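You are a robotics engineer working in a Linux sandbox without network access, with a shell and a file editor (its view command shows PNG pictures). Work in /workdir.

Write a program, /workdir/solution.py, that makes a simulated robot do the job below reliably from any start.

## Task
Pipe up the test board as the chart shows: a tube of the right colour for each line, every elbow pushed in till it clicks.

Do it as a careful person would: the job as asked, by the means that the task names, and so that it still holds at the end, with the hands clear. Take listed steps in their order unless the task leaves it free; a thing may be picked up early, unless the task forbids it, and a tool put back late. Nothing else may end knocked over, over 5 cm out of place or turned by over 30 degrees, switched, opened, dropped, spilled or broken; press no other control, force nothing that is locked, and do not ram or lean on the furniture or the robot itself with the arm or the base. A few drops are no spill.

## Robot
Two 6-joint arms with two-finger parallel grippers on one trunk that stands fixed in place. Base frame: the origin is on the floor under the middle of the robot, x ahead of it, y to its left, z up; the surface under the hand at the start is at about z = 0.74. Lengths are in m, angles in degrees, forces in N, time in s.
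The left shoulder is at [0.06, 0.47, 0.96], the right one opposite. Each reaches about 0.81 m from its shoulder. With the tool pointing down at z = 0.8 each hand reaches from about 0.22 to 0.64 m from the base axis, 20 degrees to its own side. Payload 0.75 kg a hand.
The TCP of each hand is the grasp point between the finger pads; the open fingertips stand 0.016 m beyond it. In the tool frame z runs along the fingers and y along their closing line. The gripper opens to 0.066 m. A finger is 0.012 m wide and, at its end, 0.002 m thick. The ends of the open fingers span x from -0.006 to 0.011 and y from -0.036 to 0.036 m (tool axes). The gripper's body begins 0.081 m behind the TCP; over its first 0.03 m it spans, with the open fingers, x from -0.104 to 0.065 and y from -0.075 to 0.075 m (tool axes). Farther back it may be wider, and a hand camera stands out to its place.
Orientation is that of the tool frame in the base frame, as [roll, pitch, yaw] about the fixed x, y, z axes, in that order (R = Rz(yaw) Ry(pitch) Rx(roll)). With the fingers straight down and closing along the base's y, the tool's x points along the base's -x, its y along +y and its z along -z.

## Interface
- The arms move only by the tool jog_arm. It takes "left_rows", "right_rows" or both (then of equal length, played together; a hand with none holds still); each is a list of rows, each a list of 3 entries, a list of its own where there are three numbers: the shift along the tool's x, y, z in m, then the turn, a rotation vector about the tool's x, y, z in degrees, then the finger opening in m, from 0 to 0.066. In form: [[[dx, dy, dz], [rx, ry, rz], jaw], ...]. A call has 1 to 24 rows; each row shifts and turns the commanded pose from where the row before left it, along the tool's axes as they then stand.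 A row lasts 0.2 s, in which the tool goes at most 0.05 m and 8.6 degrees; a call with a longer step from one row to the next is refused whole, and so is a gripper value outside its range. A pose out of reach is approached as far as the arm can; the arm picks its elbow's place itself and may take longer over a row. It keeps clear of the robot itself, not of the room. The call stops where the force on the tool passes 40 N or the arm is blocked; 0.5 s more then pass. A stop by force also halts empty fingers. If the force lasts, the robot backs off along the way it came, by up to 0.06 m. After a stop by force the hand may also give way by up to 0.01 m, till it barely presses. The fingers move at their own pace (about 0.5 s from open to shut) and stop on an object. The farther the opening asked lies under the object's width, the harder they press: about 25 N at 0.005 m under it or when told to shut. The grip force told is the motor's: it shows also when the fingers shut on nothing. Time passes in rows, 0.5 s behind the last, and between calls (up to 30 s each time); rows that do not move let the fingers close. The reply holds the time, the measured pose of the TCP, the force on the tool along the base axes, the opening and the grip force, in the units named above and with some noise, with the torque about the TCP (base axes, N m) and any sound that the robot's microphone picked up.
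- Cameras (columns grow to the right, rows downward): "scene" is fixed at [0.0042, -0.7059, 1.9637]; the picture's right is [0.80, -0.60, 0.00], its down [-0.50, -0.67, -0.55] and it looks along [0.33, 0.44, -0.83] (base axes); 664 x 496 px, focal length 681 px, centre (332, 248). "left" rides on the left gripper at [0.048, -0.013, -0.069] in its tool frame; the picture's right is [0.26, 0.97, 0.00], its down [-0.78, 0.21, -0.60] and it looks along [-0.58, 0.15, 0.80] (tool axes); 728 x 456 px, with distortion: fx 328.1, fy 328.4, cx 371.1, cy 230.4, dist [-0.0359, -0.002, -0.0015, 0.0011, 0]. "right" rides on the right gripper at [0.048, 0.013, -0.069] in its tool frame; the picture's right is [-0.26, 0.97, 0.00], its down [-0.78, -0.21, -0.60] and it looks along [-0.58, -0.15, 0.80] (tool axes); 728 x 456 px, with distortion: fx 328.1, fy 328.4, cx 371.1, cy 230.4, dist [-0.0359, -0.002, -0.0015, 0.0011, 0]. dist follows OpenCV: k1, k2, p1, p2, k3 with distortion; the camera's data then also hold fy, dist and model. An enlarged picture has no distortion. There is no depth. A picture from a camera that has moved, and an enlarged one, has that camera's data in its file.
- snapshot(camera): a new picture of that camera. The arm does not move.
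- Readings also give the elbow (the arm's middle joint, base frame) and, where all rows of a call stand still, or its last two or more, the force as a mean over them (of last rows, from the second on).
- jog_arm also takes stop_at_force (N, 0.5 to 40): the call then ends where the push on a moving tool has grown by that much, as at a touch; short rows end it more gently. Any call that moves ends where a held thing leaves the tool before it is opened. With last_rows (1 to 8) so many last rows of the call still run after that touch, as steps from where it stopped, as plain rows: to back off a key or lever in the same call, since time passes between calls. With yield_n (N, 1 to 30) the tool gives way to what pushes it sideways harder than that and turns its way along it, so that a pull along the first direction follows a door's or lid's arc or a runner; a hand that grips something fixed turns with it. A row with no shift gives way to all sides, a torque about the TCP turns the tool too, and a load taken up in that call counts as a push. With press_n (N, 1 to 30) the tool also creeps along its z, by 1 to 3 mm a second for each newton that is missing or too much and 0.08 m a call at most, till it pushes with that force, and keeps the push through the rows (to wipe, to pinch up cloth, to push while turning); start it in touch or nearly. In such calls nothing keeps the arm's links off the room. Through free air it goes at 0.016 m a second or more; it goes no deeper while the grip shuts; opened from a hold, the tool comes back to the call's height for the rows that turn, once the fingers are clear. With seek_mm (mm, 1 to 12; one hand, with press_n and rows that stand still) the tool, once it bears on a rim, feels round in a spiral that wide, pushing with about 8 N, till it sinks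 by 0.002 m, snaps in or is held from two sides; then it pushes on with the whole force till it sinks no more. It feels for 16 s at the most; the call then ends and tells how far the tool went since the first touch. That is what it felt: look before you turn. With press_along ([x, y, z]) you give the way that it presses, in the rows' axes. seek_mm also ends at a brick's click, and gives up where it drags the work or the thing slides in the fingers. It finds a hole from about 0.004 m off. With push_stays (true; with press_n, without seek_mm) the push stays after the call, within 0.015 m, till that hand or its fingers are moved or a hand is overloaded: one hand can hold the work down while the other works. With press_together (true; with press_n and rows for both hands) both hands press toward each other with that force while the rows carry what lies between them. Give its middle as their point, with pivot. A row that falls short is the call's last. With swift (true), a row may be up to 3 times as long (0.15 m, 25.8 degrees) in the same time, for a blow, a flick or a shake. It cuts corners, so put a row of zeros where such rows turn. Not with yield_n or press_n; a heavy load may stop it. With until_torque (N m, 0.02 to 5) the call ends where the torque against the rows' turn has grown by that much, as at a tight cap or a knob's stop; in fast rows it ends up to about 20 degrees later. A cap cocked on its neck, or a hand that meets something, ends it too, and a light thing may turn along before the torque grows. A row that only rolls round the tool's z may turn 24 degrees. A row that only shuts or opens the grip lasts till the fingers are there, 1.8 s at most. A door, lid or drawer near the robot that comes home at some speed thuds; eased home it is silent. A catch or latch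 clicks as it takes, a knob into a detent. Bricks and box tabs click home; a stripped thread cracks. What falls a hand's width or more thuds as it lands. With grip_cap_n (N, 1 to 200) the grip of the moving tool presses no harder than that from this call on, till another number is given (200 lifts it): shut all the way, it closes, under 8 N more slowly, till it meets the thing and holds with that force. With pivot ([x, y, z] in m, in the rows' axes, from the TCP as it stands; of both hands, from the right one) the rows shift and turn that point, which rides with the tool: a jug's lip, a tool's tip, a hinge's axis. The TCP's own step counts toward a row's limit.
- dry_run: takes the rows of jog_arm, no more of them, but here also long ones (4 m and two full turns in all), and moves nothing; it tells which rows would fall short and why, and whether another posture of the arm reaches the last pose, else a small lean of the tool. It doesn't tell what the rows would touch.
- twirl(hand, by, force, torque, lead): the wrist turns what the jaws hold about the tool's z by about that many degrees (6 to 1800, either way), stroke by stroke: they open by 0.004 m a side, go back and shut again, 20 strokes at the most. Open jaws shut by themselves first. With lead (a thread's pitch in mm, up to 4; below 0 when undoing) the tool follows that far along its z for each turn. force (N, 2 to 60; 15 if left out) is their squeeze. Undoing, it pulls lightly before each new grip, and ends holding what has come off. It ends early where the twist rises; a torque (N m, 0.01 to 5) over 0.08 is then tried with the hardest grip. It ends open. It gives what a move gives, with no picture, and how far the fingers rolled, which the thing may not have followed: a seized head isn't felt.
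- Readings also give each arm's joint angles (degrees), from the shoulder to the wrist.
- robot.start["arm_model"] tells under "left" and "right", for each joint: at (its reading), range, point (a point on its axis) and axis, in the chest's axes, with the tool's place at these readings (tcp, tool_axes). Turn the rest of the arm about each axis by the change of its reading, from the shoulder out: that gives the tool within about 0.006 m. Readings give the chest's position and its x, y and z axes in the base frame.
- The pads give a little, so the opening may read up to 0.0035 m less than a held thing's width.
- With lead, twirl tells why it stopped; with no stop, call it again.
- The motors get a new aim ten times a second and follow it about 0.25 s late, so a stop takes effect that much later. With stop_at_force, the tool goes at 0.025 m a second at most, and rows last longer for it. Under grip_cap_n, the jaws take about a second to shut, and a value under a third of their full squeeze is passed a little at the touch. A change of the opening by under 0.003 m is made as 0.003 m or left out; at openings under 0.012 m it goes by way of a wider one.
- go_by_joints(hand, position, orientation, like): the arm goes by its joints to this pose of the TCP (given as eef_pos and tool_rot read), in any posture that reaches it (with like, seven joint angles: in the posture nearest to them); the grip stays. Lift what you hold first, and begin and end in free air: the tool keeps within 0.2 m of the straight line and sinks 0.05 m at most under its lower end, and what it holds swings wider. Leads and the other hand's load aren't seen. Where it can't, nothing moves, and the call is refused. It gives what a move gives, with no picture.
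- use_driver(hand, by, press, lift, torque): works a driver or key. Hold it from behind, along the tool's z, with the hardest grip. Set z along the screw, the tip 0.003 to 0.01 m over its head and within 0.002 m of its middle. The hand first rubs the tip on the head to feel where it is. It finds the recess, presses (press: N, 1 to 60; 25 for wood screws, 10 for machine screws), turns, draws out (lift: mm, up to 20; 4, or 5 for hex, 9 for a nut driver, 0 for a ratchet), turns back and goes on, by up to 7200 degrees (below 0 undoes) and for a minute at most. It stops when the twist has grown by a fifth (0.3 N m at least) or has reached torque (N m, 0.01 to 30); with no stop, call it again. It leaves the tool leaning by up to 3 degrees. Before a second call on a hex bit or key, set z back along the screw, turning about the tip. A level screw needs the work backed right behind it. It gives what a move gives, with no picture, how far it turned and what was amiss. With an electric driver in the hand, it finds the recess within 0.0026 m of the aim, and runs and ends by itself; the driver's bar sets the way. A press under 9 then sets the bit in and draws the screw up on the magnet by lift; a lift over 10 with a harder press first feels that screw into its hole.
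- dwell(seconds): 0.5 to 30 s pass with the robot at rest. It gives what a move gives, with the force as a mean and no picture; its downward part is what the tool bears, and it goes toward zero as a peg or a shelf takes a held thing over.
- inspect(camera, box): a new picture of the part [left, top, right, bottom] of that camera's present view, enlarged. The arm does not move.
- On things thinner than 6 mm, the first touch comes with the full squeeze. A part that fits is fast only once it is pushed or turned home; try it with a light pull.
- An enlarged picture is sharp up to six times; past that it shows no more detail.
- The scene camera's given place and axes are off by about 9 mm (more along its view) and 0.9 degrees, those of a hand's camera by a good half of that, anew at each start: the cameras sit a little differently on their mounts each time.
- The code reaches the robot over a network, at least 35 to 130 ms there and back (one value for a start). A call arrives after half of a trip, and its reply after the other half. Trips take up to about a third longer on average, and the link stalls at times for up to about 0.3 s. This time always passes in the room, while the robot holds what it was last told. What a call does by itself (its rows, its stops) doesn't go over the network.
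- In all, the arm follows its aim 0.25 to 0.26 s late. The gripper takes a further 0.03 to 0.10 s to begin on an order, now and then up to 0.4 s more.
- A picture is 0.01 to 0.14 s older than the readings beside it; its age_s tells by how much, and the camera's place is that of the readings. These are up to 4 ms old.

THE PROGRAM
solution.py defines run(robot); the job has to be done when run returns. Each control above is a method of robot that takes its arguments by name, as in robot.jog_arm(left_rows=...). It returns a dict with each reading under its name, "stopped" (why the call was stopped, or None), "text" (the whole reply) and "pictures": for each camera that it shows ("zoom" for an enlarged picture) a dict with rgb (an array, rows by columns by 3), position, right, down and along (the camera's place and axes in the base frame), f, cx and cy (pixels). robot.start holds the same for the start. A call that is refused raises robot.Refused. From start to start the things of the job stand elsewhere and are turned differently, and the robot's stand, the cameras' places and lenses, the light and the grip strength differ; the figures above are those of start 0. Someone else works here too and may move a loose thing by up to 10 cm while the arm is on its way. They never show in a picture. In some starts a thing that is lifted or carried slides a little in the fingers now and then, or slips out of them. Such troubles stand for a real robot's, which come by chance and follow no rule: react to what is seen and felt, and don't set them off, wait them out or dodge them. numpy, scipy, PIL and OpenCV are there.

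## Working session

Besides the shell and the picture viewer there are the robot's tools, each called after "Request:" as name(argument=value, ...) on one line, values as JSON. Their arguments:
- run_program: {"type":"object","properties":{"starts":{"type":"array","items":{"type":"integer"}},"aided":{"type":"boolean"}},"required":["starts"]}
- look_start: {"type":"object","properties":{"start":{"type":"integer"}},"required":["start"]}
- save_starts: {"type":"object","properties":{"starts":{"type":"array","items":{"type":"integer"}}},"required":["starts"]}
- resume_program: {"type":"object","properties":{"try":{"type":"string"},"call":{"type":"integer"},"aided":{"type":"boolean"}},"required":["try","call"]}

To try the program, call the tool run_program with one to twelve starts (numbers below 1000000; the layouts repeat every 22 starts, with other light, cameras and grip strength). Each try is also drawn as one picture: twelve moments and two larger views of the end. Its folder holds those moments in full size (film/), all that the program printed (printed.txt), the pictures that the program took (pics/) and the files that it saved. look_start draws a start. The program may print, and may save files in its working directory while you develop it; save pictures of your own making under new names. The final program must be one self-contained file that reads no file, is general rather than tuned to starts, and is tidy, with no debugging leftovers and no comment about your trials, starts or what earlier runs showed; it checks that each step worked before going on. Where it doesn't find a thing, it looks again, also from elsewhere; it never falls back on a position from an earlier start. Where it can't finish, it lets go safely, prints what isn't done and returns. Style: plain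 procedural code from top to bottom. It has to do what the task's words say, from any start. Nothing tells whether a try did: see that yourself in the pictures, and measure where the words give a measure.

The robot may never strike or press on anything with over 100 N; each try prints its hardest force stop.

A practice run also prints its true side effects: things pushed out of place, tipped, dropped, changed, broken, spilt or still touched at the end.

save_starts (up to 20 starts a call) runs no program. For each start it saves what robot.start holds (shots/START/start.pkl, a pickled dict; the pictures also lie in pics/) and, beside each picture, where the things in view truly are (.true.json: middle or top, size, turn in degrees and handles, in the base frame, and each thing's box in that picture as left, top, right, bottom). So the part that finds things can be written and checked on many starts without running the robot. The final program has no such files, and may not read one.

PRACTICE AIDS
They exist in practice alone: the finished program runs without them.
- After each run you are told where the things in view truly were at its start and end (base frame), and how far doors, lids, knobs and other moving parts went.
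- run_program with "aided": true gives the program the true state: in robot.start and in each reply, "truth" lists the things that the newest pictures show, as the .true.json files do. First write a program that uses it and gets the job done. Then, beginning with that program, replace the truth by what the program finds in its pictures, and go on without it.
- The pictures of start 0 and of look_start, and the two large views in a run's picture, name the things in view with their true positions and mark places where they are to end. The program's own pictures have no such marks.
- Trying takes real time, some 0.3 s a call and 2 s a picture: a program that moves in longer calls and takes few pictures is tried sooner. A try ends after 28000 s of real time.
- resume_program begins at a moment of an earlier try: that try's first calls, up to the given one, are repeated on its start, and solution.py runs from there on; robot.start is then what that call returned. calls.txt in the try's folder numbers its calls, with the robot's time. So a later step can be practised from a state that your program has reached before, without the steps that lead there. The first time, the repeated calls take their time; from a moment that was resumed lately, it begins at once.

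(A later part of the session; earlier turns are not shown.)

```bash
cd /workdir && cat src/i_insert.py
```

```text
# ---------------------------------------------------------------- pushing an elbow home

STIFFNESS = np.array([240, 240, 240, 90, 90, 30])  # of the joints, in N m per radian
BEARINGS = np.arange(0, 360, 5) * DEG
LEANS = np.array([30, 35, 40]) * DEG


def seats_in(port):
    """The poses of an elbow that sits in a port, one for each bearing of its arm."""
    return frame(turn(2, BEARINGS) @ turn(0, np.pi), seat_of(port))


def seatings(hand, port, elbow):
    """Tool poses that seat an elbow, held as given, in a port, one for each bearing of its arm; and their costs."""
    seats = seats_in(port)
    poses = seats @ inverse(elbow)
    q, costs = posture_cost(hand, poses)
    middles, radii = arm_balls(hand, q, 0.026)
    gaps = room_distance(middles) - radii
    costs = (3 * (costs + posture_cost(hand, shifted(poses, 0.05 * UP))[1])
             + 300 * np.maximum(0, 0.012 - gaps[:, FINGER_BALLS:].min(axis=1)))
    for other in (other for line in world.lines if port in line.ports for other in line.ports if other != port):
        chord = seat_of(other) - place(seats, OUTLET)
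        if other in world.filled:
            costs += 100 * np.maximum(0, length(chord + 0.05 * UP) - SPAN + 0.01)
        costs += 4 * np.maximum(0, -np.sum(unit(chord) * seats[:, :3, 0], axis=1) - 0.3)
    tube = place(seats, np.linspace([0.01, 0, 0], [0.07, 0, 0], 13))
    for other in PORTS:
        if other != port:
            near = np.exp(-(length((tube - mouth(other))[..., :2]) / 0.015) ** 2) * np.linspace(1, 0.3, 13)
            costs = costs + (1 if other in world.filled else 5) * near.max(axis=1)
    return poses, np.where(gaps.min(axis=1) > -0.002, costs, np.inf)


def seating_cost(hand, port, elbow):
    """How hard it is to seat an elbow, held as given, going by the better of the bearings."""
    return np.minimum(np.sort(seatings(hand, port, elbow)[1])[:8], 10).mean()


def stretch():
    """Draw the tube straight between the hands, to take out the bends that it has kept."""
    draw = world.dice
    middles = draw.uniform([0.33, -0.06, 0.92], [0.5, 0.06, 1.15], (20000, 3))
    rot = Rotation.random(20000, random_state=draw).as_matrix()
    poses, costs = {}, 0
    for hand, way in zip(HANDS, (0, np.pi)):
        awry = draw.normal(0, 0.3, (20000, 3)) * [0, 1, 1]
        end = frame(turn(0, draw.uniform(-np.pi, np.pi, 20000)), (0.0015 - TAUT / 2, 0, 0))
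        outlets = frame(rot @ turn(2, way), middles) @ end @ frame(Rotation.from_rotvec(awry).as_matrix())
        poses[hand] = outlets @ inverse(frame(origin=OUTLET)) @ inverse(world.grip[hand].elbow)
        costs = costs + 2 * length(awry) ** 2
    world.span = TAUT
    try:
        go_to_first(best_postures(poses, costs), "straighten the tube", stride=0.025)
    finally:
        world.span = SPAN


def over_port(hand, port):
    """Bring the elbow over a port, with the other hand's camera on it; returns the bearing of its arm."""
    poses, costs = seatings(hand, port, world.grip[hand].elbow)

    def choices():
        for n in np.argsort(costs + restlessness(len(costs)))[:30]:
            if np.isfinite(costs[n]):
                q = solve_joints(hand, shifted(poses[n], (SEATED + 0.04) * UP))[0]
                stem = place(forward(hand, q) @ world.grip[hand].elbow, CORE[2:6])
                points = np.vstack([stem, mouth(port) + 0.006 * AROUND[:4] * FLAT])
                views = view_postures(OTHER[hand], points, 0.21, [camera_at(hand, q)[:3, 3]], 35, {hand: q})
                for _, goals in itertools.islice(views, 1):
                    yield n, goals
    return BEARINGS[go_to_first(choices(), "port " + port, stride=0.03)]


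def aligned_on(view, port):
    """A view, shifted so that the port's ring is exactly where the board's plan has it."""
    if view is not None:
        rings = find_rings(view, frame(origin=mouth(port)), 0.016, 0.016, 0.0004)
        note("ring", view.hand, rings[length(rings) < 0.004] * 1000)
        for ring in rings[length(rings) < 0.004][:1]:
            view.pose = shifted(view.pose, -ring)
    return view


def stem_tip(hand, port):
    """Where the tip of the held elbow's stem is, from a port's mouth."""
    return place(held_elbow(hand), STEM_TIP) - mouth(port)


def upright(hand, port, offset):
    """The tool pose that holds the elbow upright with the stem's tip at `offset` from a port's mouth."""
    elbow = frame(turn(2, world.bearing) @ turn(0, np.pi), mouth(port) + offset + STEM_TIP[2] * UP)
    return elbow @ inverse(world.grip[hand].elbow)


def bear(hand, pose, force):
    """Bring the tool to a pose and have the held elbow's stem, or else the fingertips, bear there with a force."""
    point = place(world.grip[hand].elbow, STEM_TIP) if world.grip[hand] else TIP * UP
    q, further = (solve_joints(hand, shifted(pose, way * unit(force)))[0] for way in (0, 0.002))
    flex = slopes(hand, q, point) @ force / STIFFNESS
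    lead = stiction(hand, q) * np.clip((further - joints(hand)) / (0.15 * DEG), -1, 1) * np.any(force)
    send({hand: (q - world.offset[hand] + sag(hand, q) + lead + flex)[None]}, stride=0.004, rest=1)
    check_grips()


def press(hand, port, offset, force):
    """Hold the elbow upright with the stem's tip at `offset` from a port's mouth, and push with a force."""
    bear(hand, upright(hand, port, offset), force)
    note("press", offset * 1000, force, "tip", stem_tip(hand, port) * 1000, world.reply[hand + "_ft_force"])


def see_at_port(hand, port):
    """Measure where the held elbow is from a port, with both cameras."""
    middle = (mouth(port) + held_elbow(hand)[:3, 3]) / 2
    see_held(hand, [aligned_on(close_up(side, middle, 0.04), port) for side in HANDS])


def hover(hand, port, height):
    """Bring the stem's tip just over a port."""
    for _ in range(4):
        glide(hand, upright(hand, port, height * UP), stride=0.006)
        if length(stem_tip(hand, port) - height * UP) < 0.0015:
            break


def slide_along(hand, port, spots):
    """Take the stem's tip through spots by a port's mouth, as far as they are within reach."""
    q, margin = solve_joints(hand, np.array([upright(hand, port, spot) for spot in spots]))
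    follow({hand: q[margin > -2 * DEG]}, stride=0.006)


def stroke_aside(hand, port):
    """Stroke outward from a port with the stem, to bend away any tube that runs over it; farther with each visit."""
    hover(hand, port, 0.003)
    spots, taken = [], np.array([mouth(other) for other in world.filled] + [np.zeros(3)])
    for way in turn(2, world.dice.uniform(0, np.pi) + np.arange(0, 360, 45) * DEG)[:, :, 0]:
        stroke = np.outer(np.arange(0.005, min(0.022 + 0.01 * world.visits[port], 0.062), 0.005), way) + 0.002 * UP
        q, margin = solve_joints(hand, np.array([upright(hand, port, spot) for spot in stroke]))
        free = ((margin > 0) & (room_distance(mouth(port) + stroke) > 0.004) & (load_slack({hand: q}) > -0.02)
                & (length((mouth(port) + stroke)[:, None] - taken).min(axis=1) > 0.018) & (gaps_at({hand: q}) > 0.001))
        stroke = stroke[np.cumprod(free) > 0]
        note("stroke", way, len(stroke))
        spots += [*stroke, *stroke[-2::-1], 0.002 * UP]
    slide_along(hand, port, spots)
    check_grips()


def brush_aside(hand, port):
    """Circle round a port with the stem, to push away any tube that lies on it."""
    hover(hand, port, 0.004)
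    spots = 0.011 * turn(2, world.dice.uniform(0, 2 * np.pi) + np.arange(0, 400, 30) * DEG)[:, :, 0] + 0.003 * UP
    slide_along(hand, port, np.vstack([spots, spots[-1] + 0.004 * UP, 0.006 * UP]))
    note("brushed", stem_tip(hand, port) * 1000)


def feel_for_bore(hand, port, stray):
    """Set the stem down on a port and slide it to and fro till it sinks in."""
    hover(hand, port, 0.002)
    note("above", np.zeros(3), stem_tip(hand, port) * 1000)
    press(hand, port, stem_tip(hand, port) * FLAT, -3 * UP)
    rim = -0.0022
    for sweep in range(5):
        tip = stem_tip(hand, port)
        if tip[2] < rim:
            if length(tip[:2]) > 0.0045:
                break
            for force in (8, 12):
                press(hand, port, stem_tip(hand, port), -force * UP)
            tip = stem_tip(hand, port)
            if tip[2] < -0.0052:
                return True
            rim = tip[2]
        if sweep == 4 or tip[2] > 0.002 and sweep > 1:
            break
        through = world.dice.normal(0, stray * (sweep > 0), 3) * FLAT
        way = unit(through - tip * FLAT) * (length(tip[:2]) > 0.0015 or sweep > 0)
        press(hand, port, through + 0.001 * way + min(tip[2], 0) * UP, 1.5 * way - 4.5 * UP)
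    return False


def enter(hand, port):
    """Put the held elbow's stem into the mouth of a port; True if it went in."""
    world.bearing = over_port(hand, port)
    see_held(hand, views_of_held(hand))
    world.entered = True
    world.visits[port] += 1
    if world.visits[port] > 1:
        stroke_aside(hand, port)
    for attempt in range(3):
        glide(hand, upright(hand, port, 0.014 * UP), stride=0.01)
        see_at_port(hand, port)
        brush_aside(hand, port)
        if feel_for_bore(hand, port, 0.001 + 0.0004 * attempt):
            return True
        if not lift_off(hand, port):
            break
    return False


def is_in_bore(hand, port):
    """Whether the held elbow's stem stands upright in a port, so that it may be pushed."""
    tip, lean = stem_tip(hand, port), angle_between(held_elbow(hand)[:3, 2], -UP)
    return -SEATED - 0.0015 < tip[2] < -0.002 and length(tip[:2]) < 0.005 and lean < 11 * DEG


def push_home(hand, port):
    """Push straight down with a growing force till the elbow clicks; where it sticks, look and right it."""
    for attempt, forces in enumerate(((14, 17), (13, 17), (20, 24))[:2 + (world.visits[port] > 5)]):
        if attempt or length(stem_tip(hand, port)[:2]) > 0.0015:
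            see_at_port(hand, port)
            note("righted", attempt, stem_tip(hand, port) * 1000, held_elbow(hand)[:2, 2] / DEG)
        over = stem_tip(hand, port) * FLAT
        for force in forces:
            if world.clicked or not is_in_bore(hand, port):
                return
            press(hand, port, over + stem_tip(hand, port)[2] * UP, -force * UP)
        if world.clicked:
            return
        bear(hand, tool(hand), 0 * UP)


def lift_off(hand, port):
    """Draw the held elbow straight up till its stem is clear of a port; False if it sticks."""
    for force in (5, 8, 11, 14, 17, 19, 19, 20, 21, 22, 24):
        if stem_tip(hand, port)[2] < 0.002:
            bear(hand, tool(hand), force * UP)
            note("pull", force, stem_tip(hand, port) * 1000)
    return stem_tip(hand, port)[2] > 0


def release(hand):
    """Let go of an elbow that is in a port, and lift the hand off it."""
    if world.grip[hand]:
        bear(hand, tool(hand), 0 * UP)
    world.grip[hand] = None
    set_jaw(hand, 0.026)
    draw_back(hand, 0.05 * UP)


def back_out(hand, port):
    """Take an elbow that has not clicked away from its port; where it sticks, leave it to be gripped anew."""
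    if lift_off(hand, port):
        world.entered = False
        draw_back(hand, 0.035 * UP)
    else:
        release(hand)


def take_again(hand, port):
    """Take an elbow again that may have been left standing in its port."""
    try:
        elbow, tube = find_elbow(hand, seat_of(port), 0.015, 40)
    except Setback:
        world.entered = False
        raise
    if elbow[2, 2] > -0.95 or length(place(elbow, STEM_TIP) - mouth(port)) > 0.016:
        world.entered = False
        raise Setback(f"the elbow has come out of port {port}")
    world.bearing = np.arctan2(elbow[1, 0], elbow[0, 0])
    take_standing(hand, elbow, tube)


def seat(hand, port):
    """Put the held elbow into a port, push it home and let go of it; or go on with that where it broke off."""
    if not world.entered:
        world.clicked = False
        if enter(hand, port):
            push_home(hand, port)
    elif not world.grip[hand] and not world.clicked:
        take_again(hand, port)
        push_home(hand, port)
    if not world.clicked:
        world.blocked = port
        back_out(hand, port)
        raise Setback(f"the elbow did not click into port {port}")
    release(hand)
    world.filled.add(port)
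    world.entered, world.blocked = False, None
    world.anchor = None if world.filled.issuperset(world.line.ports) else seat_of(port)
    if not open_lines():
        world.doubtful |= world.filled


def pinches_over(hand, port, tried):
    """Tool poses that pinch what runs over a port, and their costs; closing along the directions `tried` costs more."""
    draw, seats = world.dice.uniform, np.array([seat_of(other) for other in world.filled] + [np.zeros(3)])
    tips = tool_pose(mouth(port) + 0.0035 * UP, draw(0, 40, 1500) * DEG, *draw(-np.pi, np.pi, (2, 1500)))
    poses = backed_off(tips, TIP)
    q, costs = posture_cost(hand, poses)
    costs += 3 * (1 + poses[:, 2, 2]) + 20 * poses[:, 2, 1] ** 2
    costs += 5 * sum((poses[:, :3, 1] @ way) ** 4 for way in tried)
    costs += finger_costs(hand, poses, (PICK_JAW, 0), (seats, np.full(len(seats), 0.008)))
    return poses, np.where(gaps_at({hand: q}) > -0.001, costs, np.inf)


def tow(hand):
    """Lift a pinched tube and draw it away from the open ports, following where it gives, till it resists."""
    ways = turn(2, np.linspace(0, 2 * np.pi, 25))[:, :, 0]
    ends = shifted(tool(hand), 0.028 * UP + 0.06 * ways)
    q, costs = posture_cost(hand, ends)
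    ports = np.array([mouth(port) for port in PORTS if port not in world.filled])
    near = np.exp(-(length((place(ends, TIP * UP)[:, None] - ports)[..., :2]) / 0.03) ** 2).sum(axis=1)
    costs += 4 * (ways @ tool(hand)[:3, 0]) ** 2 + near + world.dice.uniform(0, 1, 25)
    costs += 500 * np.maximum(0, 0.012 - gaps_at({hand: q}))
    way = ways[costs.argmin()]
    for _ in range(3):
        glide(hand, shifted(tool(hand), 0.011 * UP), stride=0.006)
    for _ in range(7):
        before = tool(hand)[:3, 3]
        glide(hand, shifted(tool(hand), 0.012 * way), stride=0.006)
        gone = (tool(hand)[:3, 3] - before) * FLAT
        note("towed", way, gone * 1000, opening(hand), world.reply[hand + "_ft_force"])
        way = unit(gone + 0.01 * way)
        if length(gone) < 0.004 or gaps_at({hand: joints(hand)}) < 0.015:
            break
    bear(hand, tool(hand), 0 * UP)


def pinch_lightly(hand, pose):
    """Come down to a pose and pinch, a little higher if the fingers meet a port's boss; True if they hold a tube."""
    settle(hand, shifted(pose, 0.02 * UP), 0.0015, 2)
    come_down(hand, pose)
    for _ in range(3):
        set_jaw(hand, 0, grip_cap_n=8)
        note("pinched", opening(hand), pose[:3, 1], (tool(hand)[:3, 3] - pose[:3, 3]) * 1000, world.reply[hand + "_grasp_force"])
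        if opening(hand) < 0.007:
            return opening(hand) > 0.0015
        set_jaw(hand, PICK_JAW)
        glide(hand, shifted(tool(hand), 0.003 * UP), stride=0.003)
    return False


def clear_port(hand, port):
    """Take a tube that runs over a port in a light pinch and tow it aside, so that its elbows swivel after it."""
    world.blocked, tried = None, []
    make_room(OTHER[hand])
    set_jaw(hand, PICK_JAW)
    for _ in range(5):
        poses, costs = pinches_over(hand, port, tried)
        pose = poses[go_to_first(best_postures({hand: shifted(poses, 0.06 * UP)}, costs), "the tube over port " + port)]
        try:
            if pinch_lightly(hand, pose):
                tow(hand)
            else:
                tried.append(pose[:3, 1])
        finally:
            set_jaw(hand, PICK_JAW, grip_cap_n=200)
        draw_back(hand, 0.05 * UP)
        if len(tried) == 3:
            break


def find_seated(hand, port):
    """The pose of the elbow that sits in a port, where only its bearing is open, and points of the tube near it."""
    views, details, middle = [], [], seat_of(port) - BULK[2] * UP
    set_jaw(hand, JAW_OPEN)
    for _ in range(3):
        look_at(hand, middle + 0.015 * AROUND, 0.18, [view.pose[:3, 3] for view in views], 40)
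        views.append(snapshot(hand))
        details.append(close_up(hand, middle, 0.04) or views[-1])
    if np.median(thickness(details, world.colour, middle + 0.003 * AROUND).max(axis=1)) < 0.001:
        raise Setback(f"no elbow is seen in port {port}")
    match = match_elbow(details, world.colour, seats_in(port), stiffness=(300, 1e6))
    sharp, share = sharpen_elbow(details, world.colour, match, match)
    note("seated", share, (sharp[:3, 3] - seat_of(port)) * 1000, sharp[2, 2], views=details, elbow=sharp)
    elbow = sharp if share > 0.55 else match
    return elbow, tube_near(views, elbow)


def unplug(hand, port):
    """Pull out the elbow of a tube whose other end lies loose, and lift the tube by it."""
    take_standing(hand, *find_seated(hand, port))
    world.filled.remove(port)
    try:
        if not lift_off(hand, port):
            release(hand)
            raise Setback(f"the elbow does not come out of port {port}")
    finally:
        if not world.grip[hand]:
            world.filled.add(port)
    world.doubtful, world.hanging = set(), -HANGING * UP
    draw_back(hand, 0.2 * UP)


def pressings(hand, port):
    """Tool poses whose shut fingertips rest on the elbow in a port, and their costs."""
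    tilts, headings, rolls = angle_grid(range(0, 50, 5), range(0, 360, 15), (-90, 90))
    poses = backed_off(tool_pose(seat_of(port) + 0.007 * UP, tilts, headings, rolls), TIP)
    return poses, 2 * tilts + posture_cost(hand, poses)[1] + posture_cost(hand, shifted(poses, 0.07 * UP))[1]


def press_again(port):
    """Press an elbow home once more, as a pull on its tube may have raised it; False if the fingertips meet none."""
    hand = min(HANDS, key=lambda side: pressings(side, port)[1].min() + 2 * length(tool(side)[:3, 3] - mouth(port)))
    poses, costs = pressings(hand, port)
    make_room(OTHER[hand])
    set_jaw(hand, 0)
    for stray in (0, 0.002, 0.002):
        choices = best_postures({hand: shifted(poses, 0.07 * UP)}, costs + restlessness(len(costs)))
        pose = shifted(poses[go_to_first(choices, "the elbow in port " + port)], world.dice.normal(0, stray, 3) * FLAT)
        settle(hand, shifted(pose, 0.018 * UP), 0.0015, 3)
        glide(hand, shifted(pose, 0.002 * UP), stride=0.008)
        bear(hand, pose, -18 * UP)
        sunk = pose[2, 3] - tool(hand)[2, 3]
        note("pressed", port, hand, (tool(hand)[:3, 3] - pose[:3, 3]) * 1000, np.arccos(-pose[2, 2]) / DEG)
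        glide(hand, shifted(pose, 0.07 * UP), stride=0.02)
        if sunk < 0.008:
            return True
    return False
```

```bash
cd /workdir && rm -rf src_054 && cp -r src src_054 && python3 dev/build.py && cp solution.py tmp/solution_054.py && python3 -c "
import ast;ast.parse(open('solution.py').read())" && grep -n "note(\|checkpoint\|open(\|print(" solution.py; diff solution.py tmp/solution_052.py
```

```text
unused: set()
2676 lines, longest 120
2675:        print(f"Not done: {rest} ({setback}).")
6,8c6,7
< the click, takes the second elbow over and seats it in the same way. At the end each elbow is pressed
< once more and the board is looked over. Every step is checked by picture, grip or sound; after a
< setback the work goes on from what the hands hold and the cameras see.
---
> the click, takes the second elbow over and seats it in the same way. Every step is checked by
> picture, grip or sound; after a setback the work goes on from what the hands hold and the cameras see.
1101,1102d1099
<     if not views:
<         raise Setback(f"the {hand} arm finds no way to look")
2631,2652d2627
< def unseen_ports(hand):
<     """Look over the finished board; returns the ports in which no elbow of their line's colour is seen."""
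<     park(OTHER[hand])
<     views, unseen = look_over(hand, np.array([seat_of(port) for port in PORTS]), 6, 0.25), set()
<     for line in world.lines:
<         maps = [stack_maps(view, [has_colour(view, line.colour)]) for view in views]
<         for port in line.ports:
<             if evidence(views, maps, seat_of(port) + 0.003 * AROUND, 0.1)[0].mean() < 0.3:
<                 unseen.add(port)
<     return unseen
< 
< 
< def pipe_up():
<     """Work till the board is seen to be as the chart shows it."""
<     for hand in HANDS + HANDS[:1]:
<         work()
<         world.doubtful |= unseen_ports(hand)
<         if not world.doubtful:
<             return
<     raise Setback("an elbow is felt in its port but not seen")
< 
< 
2670c2645
<         pipe_up()
---
>         work()
2674,2675c2649
<         rest = ", ".join(undone) or ("the last look at the board" if world.lines else "all lines")
<         print(f"Not done: {rest} ({setback}).")
---
>         print(f"Not done: {', '.join(undone) or 'all lines'} ({setback}).")
```

Request:
run_program(starts=[200,201,202,203,204,205,206,207,208,209,210,211])

```text
start 200: the program ran to its end; ended at 2545 s after 1414 calls; force stops 0; side effects: none; picture: runs/054_start200/film.png
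truly, at the start (base frame, m): blue air tube middle [0.43, 0.204, 0.751]; blue elbow middle [0.378, 0.173, 0.746], turned -151.0 degrees; blue elbow middle [0.489, 0.214, 0.747], turned -160.0 degrees; blue air tube middle [0.375, -0.302, 0.753]; blue elbow middle [0.256, -0.32, 0.748], turned -168.0 degrees; blue elbow middle [0.458, -0.329, 0.748], turned -112.0 degrees; blue air tube middle [0.431, 0.357, 0.745]; blue elbow middle [0.329, 0.361, 0.747], turned 130.0 degrees; blue elbow middle [0.533, 0.392, 0.747], turned -37.0 degrees; yellow air tube middle [0.378, 0.119, 0.747]; yellow elbow middle [0.305, 0.068, 0.756], turned -97.0 degrees; yellow elbow middle [0.481, 0.173, 0.746], turned -120.0 degrees; yellow air tube middle [0.503, -0.365, 0.755]; yellow elbow middle [0.416, -0.391, 0.746], turned 130.0 degrees; yellow elbow middle [0.631, -0.351, 0.748], turned -26.0 degrees; red air tube middle [0.523, 0.254, 0.755]
truly, at the end (base frame, m): blue air tube middle [0.439, 0.059, 0.798]; blue elbow middle [0.381, 0.071, 0.778], turned 152.0 degrees; blue elbow middle [0.525, 0.021, 0.778], turned -29.0 degrees; blue air tube middle [0.485, 0.006, 0.777]; blue elbow middle [0.447, 0.079, 0.778], turned -64.0 degrees; blue elbow middle [0.458, -0.083, 0.778], turned -90.0 degrees; blue air tube middle [0.435, 0.016, 0.81]; blue elbow middle [0.38, 0.014, 0.778], turned -105.0 degrees; blue elbow middle [0.499, 0.07, 0.778], turned 174.0 degrees; yellow air tube middle [0.48, -0.065, 0.775]; yellow elbow middle [0.528, -0.132, 0.778], turned -15.0 degrees; yellow elbow middle [0.38, -0.058, 0.778], turned -94.0 degrees; yellow air tube middle [0.415, -0.001, 0.782]; yellow elbow middle [0.454, 0.01, 0.778], turned -159.0 degrees; yellow elbow middle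 [0.38, -0.022, 0.778], turned -109.0 degrees; red air tube middle [0.446, -0.042, 0.792]

start 201: the program ran to its end; ended at 10941 s after 5873 calls; force stops 1, the hardest at 40 N; side effects: none; picture: runs/054_start201/film.png
truly, at the start (base frame, m): blue air tube middle [0.366, 0.219, 0.754]; blue elbow middle [0.267, 0.232, 0.753], turned -97.0 degrees; blue elbow middle [0.495, 0.209, 0.746], turned 166.0 degrees; blue air tube middle [0.64, -0.257, 0.743]; blue elbow middle [0.588, -0.142, 0.746], turned -179.0 degrees; blue elbow middle [0.624, -0.33, 0.747], turned 141.0 degrees; blue air tube middle [0.632, 0.353, 0.747]; blue elbow middle [0.513, 0.352, 0.747], turned 127.0 degrees; blue elbow middle [0.675, 0.383, 0.748], turned 177.0 degrees; yellow air tube middle [0.391, 0.128, 0.744]; yellow elbow middle [0.284, 0.112, 0.746], turned -151.0 degrees; yellow elbow middle [0.491, 0.158, 0.746], turned -92.0 degrees; yellow air tube middle [0.402, -0.384, 0.755]; yellow elbow middle [0.353, -0.372, 0.746], turned 150.0 degrees; yellow elbow middle [0.525, -0.387, 0.746], turned -180.0 degrees; red air tube middle [0.462, 0.323, 0.751]
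truly, at the end (base frame, m): blue air tube middle [0.463, 0.02, 0.783]; blue elbow middle [0.458, -0.081, 0.778], turned -72.0 degrees; blue elbow middle [0.447, 0.079, 0.778], turned -59.0 degrees; blue air tube middle [0.467, 0.082, 0.795]; blue elbow middle [0.525, 0.021, 0.778], turned -29.0 degrees; blue elbow middle [0.386, 0.082, 0.778], turned -21.0 degrees; blue air tube middle [0.447, 0.011, 0.796]; blue elbow middle [0.38, 0.015, 0.778], turned -101.0 degrees; blue elbow middle [0.499, 0.07, 0.778], turned 174.0 degrees; yellow air tube middle [0.442, -0.043, 0.796]; yellow elbow middle [0.453, 0.01, 0.777], turned -169.0 degrees; yellow elbow middle [0.38, -0.023, 0.778], turned -117.0 degrees; yellow air tube middle [0.477, -0.075, 0.785]; yellow elbow middle [0.527, -0.132, 0.778], turned -11.0 degrees; yellow elbow middle [0.38, -0.059, 0.778], turned -97.0 degrees; red air tube middle [0.46, -0.066, 0.797]

start 202: the program ran to its end; ended at 2770 s after 1527 calls; force stops 0; side effects: none; picture: runs/054_start202/film.png
truly, at the start (base frame, m): blue air tube middle [0.566, 0.197, 0.756]; blue elbow middle [0.442, 0.226, 0.748], turned 109.0 degrees; blue elbow middle [0.694, 0.178, 0.746], turned 120.0 degrees; blue air tube middle [0.373, -0.321, 0.752]; blue elbow middle [0.253, -0.322, 0.747], turned -76.0 degrees; blue elbow middle [0.499, -0.318, 0.748], turned 76.0 degrees; blue air tube middle [0.446, 0.309, 0.744]; blue elbow middle [0.373, 0.275, 0.746], turned 115.0 degrees; blue elbow middle [0.493, 0.296, 0.747], turned -140.0 degrees; yellow air tube middle [0.467, 0.135, 0.746]; yellow elbow middle [0.355, 0.172, 0.747], turned 74.0 degrees; yellow elbow middle [0.589, 0.09, 0.747], turned -53.0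 degrees; yellow air tube middle [0.399, -0.419, 0.743]; yellow elbow middle [0.288, -0.411, 0.747], turned 88.0 degrees; yellow elbow middle [0.49, -0.366, 0.746], turned -92.0 degrees; red air tube middle [0.379, 0.282, 0.756]
truly, at the end (base frame, m): blue air tube middle [0.45, 0.001, 0.802]; blue elbow middle [0.38, 0.014, 0.778], turned -104.0 degrees; blue elbow middle [0.499, 0.07, 0.778], turned 175.0 degrees; blue air tube middle [0.479, 0.002, 0.788]; blue elbow middle [0.458, -0.083, 0.778], turned -87.0 degrees; blue elbow middle [0.448, 0.079, 0.778], turned -64.0 degrees; blue air tube middle [0.447, 0.052, 0.793]; blue elbow middle [0.381, 0.071, 0.778], turned 154.0 degrees; blue elbow middle [0.525, 0.021, 0.778], turned -31.0 degrees; yellow air tube middle [0.446, -0.07, 0.798]; yellow elbow middle [0.38, -0.06, 0.778], turned -109.0 degrees; yellow elbow middle [0.528, -0.132, 0.778], turned -16.0 degrees; yellow air tube middle [0.436, 0.004, 0.785]; yellow elbow middle [0.454, 0.01, 0.778], turned -160.0 degrees; yellow elbow middle [0.38, -0.022, 0.778], turned -111.0 degrees; red air tube middle [0.445, -0.055, 0.809]

start 203: the program ran to its end; ended at 3802 s after 2063 calls; force stops 1, the hardest at 40 N; side effects: none; picture: runs/054_start203/film.png
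truly, at the start (base frame, m): blue air tube middle [0.334, 0.198, 0.746]; blue elbow middle [0.255, 0.213, 0.746], turned -99.0 degrees; blue elbow middle [0.424, 0.248, 0.747], turned -62.0 degrees; blue air tube middle [0.525, -0.388, 0.75]; blue elbow middle [0.41, -0.374, 0.749], turned -75.0 degrees; blue elbow middle [0.604, -0.326, 0.747], turned 58.0 degrees; blue air tube middle [0.437, 0.339, 0.759]; blue elbow middle [0.375, 0.277, 0.746], turned 96.0 degrees; blue elbow middle [0.487, 0.303, 0.746], turned 43.0 degrees; yellow air tube middle [0.366, 0.142, 0.743]; yellow elbow middle [0.277, 0.114, 0.748], turned 152.0 degrees; yellow elbow middle [0.481, 0.169, 0.746], turned 93.0 degrees; yellow air tube middle [0.434, -0.375, 0.746]; yellow elbow middle [0.365, -0.386, 0.746], turned 99.0 degrees; yellow elbow middle [0.51, -0.367, 0.746], turned -83.0 degrees; red air tube middle [0.438, 0.265, 0.766]
truly, at the end (base frame, m): blue air tube middle [0.455, 0.045, 0.786]; blue elbow middle [0.499, 0.07, 0.778], turned 177.0 degrees; blue elbow middle [0.38, 0.013, 0.778], turned -115.0 degrees; blue air tube middle [0.472, 0.081, 0.794]; blue elbow middle [0.525, 0.021, 0.778], turned -29.0 degrees; blue elbow middle [0.387, 0.081, 0.778], turned -32.0 degrees; blue air tube middle [0.452, -0.019, 0.792]; blue elbow middle [0.437, 0.072, 0.778], turned 126.0 degrees; blue elbow middle [0.458, -0.083, 0.778], turned -91.0 degrees; yellow air tube middle [0.468, -0.102, 0.783]; yellow elbow middle [0.527, -0.132, 0.778], turned -12.0 degrees; yellow elbow middle [0.379, -0.062, 0.778], turned -124.0 degrees; yellow air tube middle [0.435, -0.05, 0.802]; yellow elbow middle [0.456, 0.011, 0.778], turned -143.0 degrees; yellow elbow middle [0.379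, -0.024, 0.778], turned -128.0 degrees; red air tube middle [0.448, -0.047, 0.791]

start 204: the program ran to its end; ended at 2749 s after 1477 calls; force stops 0; side effects: none; picture: runs/054_start204/film.png
truly, at the start (base frame, m): blue air tube middle [0.574, 0.23, 0.768]; blue elbow middle [0.461, 0.228, 0.746], turned -8.0 degrees; blue elbow middle [0.604, 0.217, 0.746], turned -25.0 degrees; blue air tube middle [0.502, -0.3, 0.753]; blue elbow middle [0.375, -0.325, 0.746], turned -158.0 degrees; blue elbow middle [0.631, -0.285, 0.76], turned -95.0 degrees; blue air tube middle [0.436, 0.41, 0.743]; blue elbow middle [0.313, 0.386, 0.746], turned 20.0 degrees; blue elbow middle [0.54, 0.388, 0.747], turned -124.0 degrees; yellow air tube middle [0.451, 0.156, 0.743]; yellow elbow middle [0.39, 0.146, 0.749], turned -43.0 degrees; yellow elbow middle [0.48, 0.144, 0.746], turned -102.0 degrees; yellow air tube middle [0.377, -0.371, 0.743]; yellow elbow middle [0.284, -0.411, 0.749], turned 167.0 degrees; yellow elbow middle [0.5, -0.373, 0.751], turned 162.0 degrees; red air tube middle [0.574, 0.356, 0.75]
truly, at the end (base frame, m): blue air tube middle [0.483, 0.004, 0.787]; blue elbow middle [0.448, 0.079, 0.778], turned -65.0 degrees; blue elbow middle [0.458, -0.083, 0.778], turned -89.0 degrees; blue air tube middle [0.425, 0.018, 0.79]; blue elbow middle [0.38, 0.014, 0.778], turned -110.0 degrees; blue elbow middle [0.499, 0.07, 0.778], turned 177.0 degrees; blue air tube middle [0.463, 0.059, 0.818]; blue elbow middle [0.389, 0.08, 0.778], turned -54.0 degrees; blue elbow middle [0.525, 0.021, 0.778], turned -26.0 degrees; yellow air tube middle [0.464, -0.031, 0.793]; yellow elbow middle [0.38, -0.022, 0.778], turned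 -109.0 degrees; yellow elbow middle [0.454, 0.01, 0.778], turned -158.0 degrees; yellow air tube middle [0.446, -0.092, 0.787]; yellow elbow middle [0.527, -0.132, 0.778], turned -11.0 degrees; yellow elbow middle [0.38, -0.06, 0.778], turned -103.0 degrees; red air tube middle [0.441, -0.039, 0.783]

start 205: the program ran to its end; ended at 2660 s after 1463 calls; force stops 0; side effects: none; picture: runs/054_start205/film.png
truly, at the start (base frame, m): blue air tube middle [0.465, 0.164, 0.749]; blue elbow middle [0.426, 0.127, 0.746], turned 165.0 degrees; blue elbow middle [0.536, 0.165, 0.747], turned -138.0 degrees; blue air tube middle [0.412, -0.343, 0.756]; blue elbow middle [0.287, -0.331, 0.749], turned 98.0 degrees; blue elbow middle [0.541, -0.338, 0.747], turned 92.0 degrees; blue air tube middle [0.58, 0.341, 0.743]; blue elbow middle [0.456, 0.329, 0.746], turned -106.0 degrees; blue elbow middle [0.677, 0.354, 0.748], turned -21.0 degrees; yellow air tube middle [0.501, 0.1, 0.744]; yellow elbow middle [0.41, 0.088, 0.746], turned 112.0 degrees; yellow elbow middle [0.607, 0.068, 0.754], turned 70.0 degrees; yellow air tube middle [0.507, -0.412, 0.753]; yellow elbow middle [0.414, -0.43, 0.747], turned 109.0 degrees; yellow elbow middle [0.616, -0.395, 0.765], turned 90.0 degrees; red air tube middle [0.504, 0.247, 0.76]
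truly, at the end (base frame, m): blue air tube middle [0.537, 0.023, 0.79]; blue elbow middle [0.439, 0.03, 0.778], turned -52.0 degrees; blue elbow middle [0.575, -0.029, 0.778], turned -32.0 degrees; blue air tube middle [0.538, -0.043, 0.786]; blue elbow middle [0.498, 0.029, 0.778], turned -67.0 degrees; blue elbow middle [0.508, -0.133, 0.778], turned -93.0 degrees; blue air tube middle [0.519, -0.005, 0.79]; blue elbow middle [0.429, -0.038, 0.778], turned -130.0 degrees; blue elbow middle [0.554, 0.022, 0.778], turned -136.0 degrees; yellow air tube middle [0.486, -0.101, 0.793]; yellow elbow middle [0.428, -0.075, 0.778], turned -140.0 degrees; yellow elbow middle [0.504, -0.04, 0.778], turned -155.0 degrees; yellow air tube middle [0.514, -0.136, 0.782]; yellow elbow middle [0.578, -0.182, 0.778], turned -16.0 degrees; yellow elbow middle [0.429, -0.111, 0.778], turned -119.0 degrees; red air tube middle [0.489, -0.094, 0.792]

start 206: the program ran to its end; ended at 375 s after 189 calls; force stops 0; side effects: none; picture: runs/054_start206/film.png
truly, at the start (base frame, m): blue air tube middle [0.563, 0.249, 0.756]; blue elbow middle [0.44, 0.216, 0.747], turned -83.0 degrees; blue elbow middle [0.667, 0.23, 0.746], turned 74.0 degrees; blue air tube middle [0.483, -0.281, 0.762]; blue elbow middle [0.386, -0.312, 0.749], turned -35.0 degrees; blue elbow middle [0.49, -0.299, 0.755], turned 79.0 degrees; blue air tube middle [0.443, 0.387, 0.743]; blue elbow middle [0.315, 0.375, 0.747], turned 120.0 degrees; blue elbow middle [0.53, 0.414, 0.751], turned 69.0 degrees; yellow air tube middle [0.454, 0.142, 0.756]; yellow elbow middle [0.374, 0.169, 0.746], turned -109.0 degrees; yellow elbow middle [0.49, 0.168, 0.746], turned 9.0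 degrees; yellow air tube middle [0.416, -0.39, 0.748]; yellow elbow middle [0.329, -0.415, 0.746], turned 141.0 degrees; yellow elbow middle [0.52, -0.394, 0.746], turned 40.0 degrees; red air tube middle [0.474, 0.268, 0.761]
truly, at the end (base frame, m): blue air tube middle [0.563, 0.249, 0.756]; blue elbow middle [0.44, 0.216, 0.747], turned -83.0 degrees; blue elbow middle [0.667, 0.23, 0.746], turned 74.0 degrees; blue air tube middle [0.483, -0.281, 0.762]; blue elbow middle [0.386, -0.312, 0.749], turned -35.0 degrees; blue elbow middle [0.49, -0.299, 0.755], turned 79.0 degrees; blue air tube middle [0.443, 0.387, 0.743]; blue elbow middle [0.315, 0.375, 0.747], turned 120.0 degrees; blue elbow middle [0.53, 0.414, 0.751], turned 69.0 degrees; yellow air tube middle [0.454, 0.142, 0.756]; yellow elbow middle [0.374, 0.169, 0.746], turned -109.0 degrees; yellow elbow middle [0.49, 0.168, 0.746], turned 9.0 degrees; yellow air tube middle [0.416, -0.39, 0.748]; yellow elbow middle [0.329, -0.415, 0.746], turned 141.0 degrees; yellow elbow middle [0.52, -0.394, 0.746], turned 40.0 degrees; red air tube middle [0.474, 0.268, 0.761]
Not done: all lines (OpenCV(4.12.0) /io/opencv/modules/imgproc/src/drawing.cpp:1912: error: (-215:Assertion failed) radius >= 0 && thickness <= MAX_THICKNESS && 0 <= shift && shift <= XY_SHIFT in function 'circle'
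).

start 207: the program ran to its end; ended at 2429 s after 1378 calls; force stops 0; side effects: none; picture: runs/054_start207/film.png
truly, at the start (base frame, m): blue air tube middle [0.373, 0.188, 0.759]; blue elbow middle [0.375, 0.175, 0.746], turned -177.0 degrees; blue elbow middle [0.478, 0.201, 0.746], turned 176.0 degrees; blue air tube middle [0.456, -0.289, 0.763]; blue elbow middle [0.377, -0.332, 0.746], turned 78.0 degrees; blue elbow middle [0.492, -0.308, 0.746], turned 5.0 degrees; blue air tube middle [0.467, 0.324, 0.765]; blue elbow middle [0.38, 0.28, 0.746], turned 54.0 degrees; blue elbow middle [0.49, 0.303, 0.746], turned 10.0 degrees; yellow air tube middle [0.344, 0.168, 0.75]; yellow elbow middle [0.275, 0.117, 0.746], turned 139.0 degrees; yellow elbow middle [0.451, 0.234, 0.746], turned -145.0 degrees; yellow air tube middle [0.397, -0.373, 0.748]; yellow elbow middle [0.309, -0.384, 0.748], turned -33.0 degrees; yellow elbow middle [0.521, -0.344, 0.746], turned -162.0 degrees; red air tube middle [0.379, 0.273, 0.755]
truly, at the end (base frame, m): blue air tube middle [0.48, 0.072, 0.795]; blue elbow middle [0.525, 0.022, 0.778], turned -30.0 degrees; blue elbow middle [0.388, 0.081, 0.778], turned -35.0 degrees; blue air tube middle [0.48, 0.014, 0.788]; blue elbow middle [0.448, 0.079, 0.778], turned -63.0 degrees; blue elbow middle [0.458, -0.083, 0.778], turned -89.0 degrees; blue air tube middle [0.455, -0.002, 0.794]; blue elbow middle [0.38, 0.014, 0.777], turned -106.0 degrees; blue elbow middle [0.499, 0.07, 0.778], turned 175.0 degrees; yellow air tube middle [0.43, -0.05, 0.796]; yellow elbow middle [0.38, -0.023, 0.778], turned -116.0 degrees; yellow elbow middle [0.455, 0.011, 0.778], turned -146.0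 degrees; yellow air tube middle [0.479, -0.085, 0.781]; yellow elbow middle [0.527, -0.132, 0.778], turned -11.0 degrees; yellow elbow middle [0.379, -0.061, 0.778], turned -123.0 degrees; red air tube middle [0.454, -0.036, 0.79]

start 208: the program ran to its end; ended at 2593 s after 1486 calls; force stops 1, the hardest at 40 N; side effects: none; picture: runs/054_start208/film.png
truly, at the start (base frame, m): blue air tube middle [0.41, 0.284, 0.753]; blue elbow middle [0.301, 0.258, 0.747], turned -121.0 degrees; blue elbow middle [0.538, 0.304, 0.746], turned -180.0 degrees; blue air tube middle [0.457, -0.267, 0.756]; blue elbow middle [0.423, -0.265, 0.75], turned -126.0 degrees; blue elbow middle [0.528, -0.265, 0.748], turned -64.0 degrees; blue air tube middle [0.491, 0.457, 0.743]; blue elbow middle [0.367, 0.431, 0.746], turned -23.0 degrees; blue elbow middle [0.586, 0.436, 0.747], turned -100.0 degrees; yellow air tube middle [0.443, 0.229, 0.75]; yellow elbow middle [0.334, 0.175, 0.747], turned -134.0 degrees; yellow elbow middle [0.536, 0.221, 0.746], turned 52.0 degrees; yellow air tube middle [0.459, -0.311, 0.743]; yellow elbow middle [0.34, -0.348, 0.746], turned -2.0 degrees; yellow elbow middle [0.559, -0.347, 0.746], turned 97.0 degrees; red air tube middle [0.553, 0.332, 0.746]
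truly, at the end (base frame, m): blue air tube middle [0.501, 0.012, 0.785]; blue elbow middle [0.508, -0.035, 0.778], turned -105.0 degrees; blue elbow middle [0.491, 0.12, 0.778], turned 167.0 degrees; blue air tube middle [0.499, 0.088, 0.797]; blue elbow middle [0.43, 0.069, 0.778], turned -69.0 degrees; blue elbow middle [0.55, 0.12, 0.778], turned 180.0 degrees; blue air tube middle [0.542, 0.095, 0.791]; blue elbow middle [0.44, 0.129, 0.778], turned -65.0 degrees; blue elbow middle [0.574, 0.06, 0.778], turned -163.0 degrees; yellow air tube middle [0.526, -0.007, 0.792]; yellow elbow middle [0.43, -0.006, 0.778], turned -71.0 degrees; yellow elbow middle [0.578, -0.082, 0.778], turned -22.0 degrees; yellow air tube middle [0.494, 0.011, 0.794]; yellow elbow middle [0.504, 0.061, 0.778], turned -157.0 degrees; yellow elbow middle [0.43, 0.029, 0.778], turned -102.0 degrees; red air tube middle [0.54, -0.004, 0.804]

start 209: the program ran to its end; ended at 2489 s after 1379 calls; force stops 0; side effects: none; picture: runs/054_start209/film.png
truly, at the start (base frame, m): blue air tube middle [0.37, 0.262, 0.767]; blue elbow middle [0.262, 0.219, 0.747], turned -153.0 degrees; blue elbow middle [0.487, 0.246, 0.747], turned -46.0 degrees; blue air tube middle [0.515, -0.298, 0.757]; blue elbow middle [0.39, -0.312, 0.746], turned -131.0 degrees; blue elbow middle [0.636, -0.29, 0.756], turned -95.0 degrees; blue air tube middle [0.432, 0.287, 0.747]; blue elbow middle [0.383, 0.263, 0.747], turned -86.0 degrees; blue elbow middle [0.503, 0.344, 0.746], turned -70.0 degrees; yellow air tube middle [0.387, 0.136, 0.743]; yellow elbow middle [0.291, 0.081, 0.748], turned 139.0 degrees; yellow elbow middle [0.504, 0.138, 0.75], turned 145.0 degrees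; yellow air tube middle [0.419, -0.433, 0.742]; yellow elbow middle [0.324, -0.428, 0.746], turned 145.0 degrees; yellow elbow middle [0.519, -0.41, 0.746], turned -127.0 degrees; red air tube middle [0.439, 0.222, 0.76]
truly, at the end (base frame, m): blue air tube middle [0.472, 0.008, 0.782]; blue elbow middle [0.458, -0.082, 0.778], turned -79.0 degrees; blue elbow middle [0.447, 0.079, 0.778], turned -61.0 degrees; blue air tube middle [0.43, 0.016, 0.793]; blue elbow middle [0.38, 0.018, 0.778], turned -73.0 degrees; blue elbow middle [0.499, 0.07, 0.778], turned 174.0 degrees; blue air tube middle [0.464, 0.067, 0.792]; blue elbow middle [0.525, 0.021, 0.778], turned -31.0 degrees; blue elbow middle [0.387, 0.081, 0.778], turned -31.0 degrees; yellow air tube middle [0.469, -0.074, 0.789]; yellow elbow middle [0.38, -0.06, 0.778], turned -105.0 degrees; yellow elbow middle [0.527, -0.132, 0.778], turned -15.0 degrees; yellow air tube middle [0.461, -0.029, 0.788]; yellow elbow middle [0.455, 0.01, 0.778], turned -149.0 degrees; yellow elbow middle [0.38, -0.023, 0.778], turned -115.0 degrees; red air tube middle [0.457, -0.073, 0.796]

start 210: the program ran to its end; ended at 3050 s after 1713 calls; force stops 0; side effects: none; picture: runs/054_start210/film.png
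truly, at the start (base frame, m): blue air tube middle [0.598, 0.345, 0.754]; blue elbow middle [0.486, 0.374, 0.746], turned -135.0 degrees; blue elbow middle [0.668, 0.261, 0.746], turned 98.0 degrees; blue air tube middle [0.398, -0.284, 0.757]; blue elbow middle [0.298, -0.277, 0.757], turned -3.0 degrees; blue elbow middle [0.522, -0.255, 0.747], turned 15.0 degrees; blue air tube middle [0.622, 0.41, 0.751]; blue elbow middle [0.578, 0.421, 0.747], turned -25.0 degrees; blue elbow middle [0.674, 0.431, 0.746], turned -22.0 degrees; yellow air tube middle [0.511, 0.224, 0.751]; yellow elbow middle [0.465, 0.18, 0.75], turned 120.0 degrees; yellow elbow middle [0.574, 0.208, 0.747], turned -16.0 degrees; yellow air tube middle [0.445, -0.298, 0.747]; yellow elbow middle [0.358, -0.345, 0.747], turned -115.0 degrees; yellow elbow middle [0.55, -0.323, 0.746], turned 175.0 degrees; red air tube middle [0.54, 0.305, 0.764]
truly, at the end (base frame, m): blue air tube middle [0.517, 0.045, 0.784]; blue elbow middle [0.491, 0.12, 0.778], turned 167.0 degrees; blue elbow middle [0.508, -0.035, 0.778], turned -105.0 degrees; blue air tube middle [0.482, 0.067, 0.78]; blue elbow middle [0.55, 0.12, 0.778], turned -180.0 degrees; blue elbow middle [0.43, 0.068, 0.778], turned -72.0 degrees; blue air tube middle [0.54, 0.093, 0.785]; blue elbow middle [0.44, 0.129, 0.778], turned -66.0 degrees; blue elbow middle [0.574, 0.06, 0.778], turned -163.0 degrees; yellow air tube middle [0.524, -0.027, 0.791]; yellow elbow middle [0.578, -0.082, 0.778], turned -20.0 degrees; yellow elbow middle [0.43, -0.006, 0.778], turned -70.0 degrees; yellow air tube middle [0.478, 0.039, 0.79]; yellow elbow middle [0.501, 0.06, 0.778], turned 169.0 degrees; yellow elbow middle [0.43, 0.029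, 0.778], turned -100.0 degrees; red air tube middle [0.52, -0.03, 0.795]

start 211: the program ran to its end; ended at 6713 s after 3557 calls; force stops 0; side effects: none; picture: runs/054_start211/film.png
truly, at the start (base frame, m): blue air tube middle [0.471, 0.208, 0.759]; blue elbow middle [0.388, 0.146, 0.746], turned 36.0 degrees; blue elbow middle [0.467, 0.247, 0.746], turned -48.0 degrees; blue air tube middle [0.477, -0.296, 0.746]; blue elbow middle [0.411, -0.286, 0.747], turned -92.0 degrees; blue elbow middle [0.51, -0.333, 0.751], turned 150.0 degrees; blue air tube middle [0.403, 0.307, 0.746]; blue elbow middle [0.277, 0.272, 0.747], turned -174.0 degrees; blue elbow middle [0.52, 0.309, 0.746], turned 88.0 degrees; yellow air tube middle [0.452, 0.162, 0.743]; yellow elbow middle [0.454, 0.146, 0.749], turned 22.0 degrees; yellow elbow middle [0.503, 0.197, 0.746], turned -55.0 degrees; yellow air tube middle [0.352, -0.394, 0.754]; yellow elbow middle [0.251, -0.354, 0.747], turned 117.0 degrees; yellow elbow middle [0.469, -0.43, 0.746], turned 79.0 degrees; red air tube middle [0.438, 0.218, 0.767]
truly, at the end (base frame, m): blue air tube middle [0.453, -0.016, 0.785]; blue elbow middle [0.504, 0.021, 0.778], turned -140.0 degrees; blue elbow middle [0.379, -0.037, 0.778], turned -119.0 degrees; blue air tube middle [0.469, 0.026, 0.79]; blue elbow middle [0.389, 0.029, 0.778], turned -63.0 degrees; blue elbow middle [0.525, -0.029, 0.778], turned -32.0 degrees; blue air tube middle [0.475, -0.046, 0.785]; blue elbow middle [0.448, 0.028, 0.778], turned -69.0 degrees; blue elbow middle [0.458, -0.134, 0.777], turned -97.0 degrees; yellow air tube middle [0.408, -0.031, 0.784]; yellow elbow middle [0.38, -0.071, 0.778],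 turned -99.0 degrees; yellow elbow middle [0.449, -0.029, 0.778], turned 24.0 degrees; yellow air tube middle [0.463, -0.151, 0.806]; yellow elbow middle [0.528, -0.182, 0.778], turned -15.0 degrees; yellow elbow middle [0.379, -0.111, 0.778], turned -120.0 degrees; red air tube middle [0.447, -0.085, 0.785]
```

```bash
cd /workdir; ls runs/054_start206 runs/054_start206/pics | head -80; cat runs/054_start206/printed.txt; tail -30 runs/054_start206/calls.txt | cut -c1-200; grep -n "cv2.circle" solution.py
```

```text
runs/054_start206:
calls.txt
film
film.png
pics
printed.txt
solution.py

runs/054_start206/pics:
000_left.json
000_left.png
000_right.json
000_right.png
000_scene.json
000_scene.png
006_left.json
006_left.png
008_left.json
008_left.png
011_left.json
011_left.png
013_left.json
013_left.png
016_left.json
016_left.png
018_left.json
018_left.png
022_left.json
022_left.png
024_left.json
024_left.png
027_left.json
027_left.png
029_left.json
029_left.png
035_right.json
035_right.png
037_right.json
037_right.png
040_right.json
040_right.png
042_right.json
042_right.png
045_right.json
045_right.png
047_right.json
047_right.png
050_right.json
050_right.png
052_right.json
052_right.png
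056_right.json
056_right.png
058_right.json
058_right.png
064_right.json
064_right.png
066_right.json
066_right.png
069_right.json
069_right.png
072_right.json
072_right.png
074_right.json
074_right.png
077_right.json
077_right.png
081_right.json
081_right.png
086_left.json
086_left.png
089_left.json
089_left.png
091_left.json
091_left.png
093_left.json
093_left.png
096_left.json
096_left.png
098_left.json
Not done: all lines (OpenCV(4.12.0) /io/opencv/modules/imgproc/src/drawing.cpp:1912: error: (-215:Assertion failed) radius >= 0 && thickness <= MAX_THICKNESS && 0 <= shift && shift <= XY_SHIFT in function 'circle'
).
160 319.3 s jog_arm
161 319.9 s snapshot
162 323.9 s jog_arm
163 324.5 s snapshot
164 326.8 s jog_arm
165 327.4 s snapshot
166 332.9 s jog_arm
167 333.7 s jog_arm
168 334.4 s snapshot
169 336.7 s jog_arm
170 337.3 s snapshot
171 338.2 s jog_arm
172 339.3 s jog_arm
173 341.6 s jog_arm
174 342.2 s snapshot
175 347.5 s jog_arm
176 348.2 s snapshot
177 350.3 s jog_arm
178 350.9 s snapshot
179 352.6 s jog_arm
180 353.2 s snapshot
181 357.5 s jog_arm
182 358.1 s snapshot
183 362.7 s jog_arm
184 363.4 s snapshot
185 367.0 s jog_arm
186 367.7 s snapshot
187 373.2 s jog_arm
188 374.0 s jog_arm
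189 374.9 s jog_arm
1072:        cv2.circle(mask, pixel.astype(int).tolist(), int(radius), 0, -1)
1162:            cv2.circle(image, project(view, elbows[-1]).astype(int).tolist(),
```

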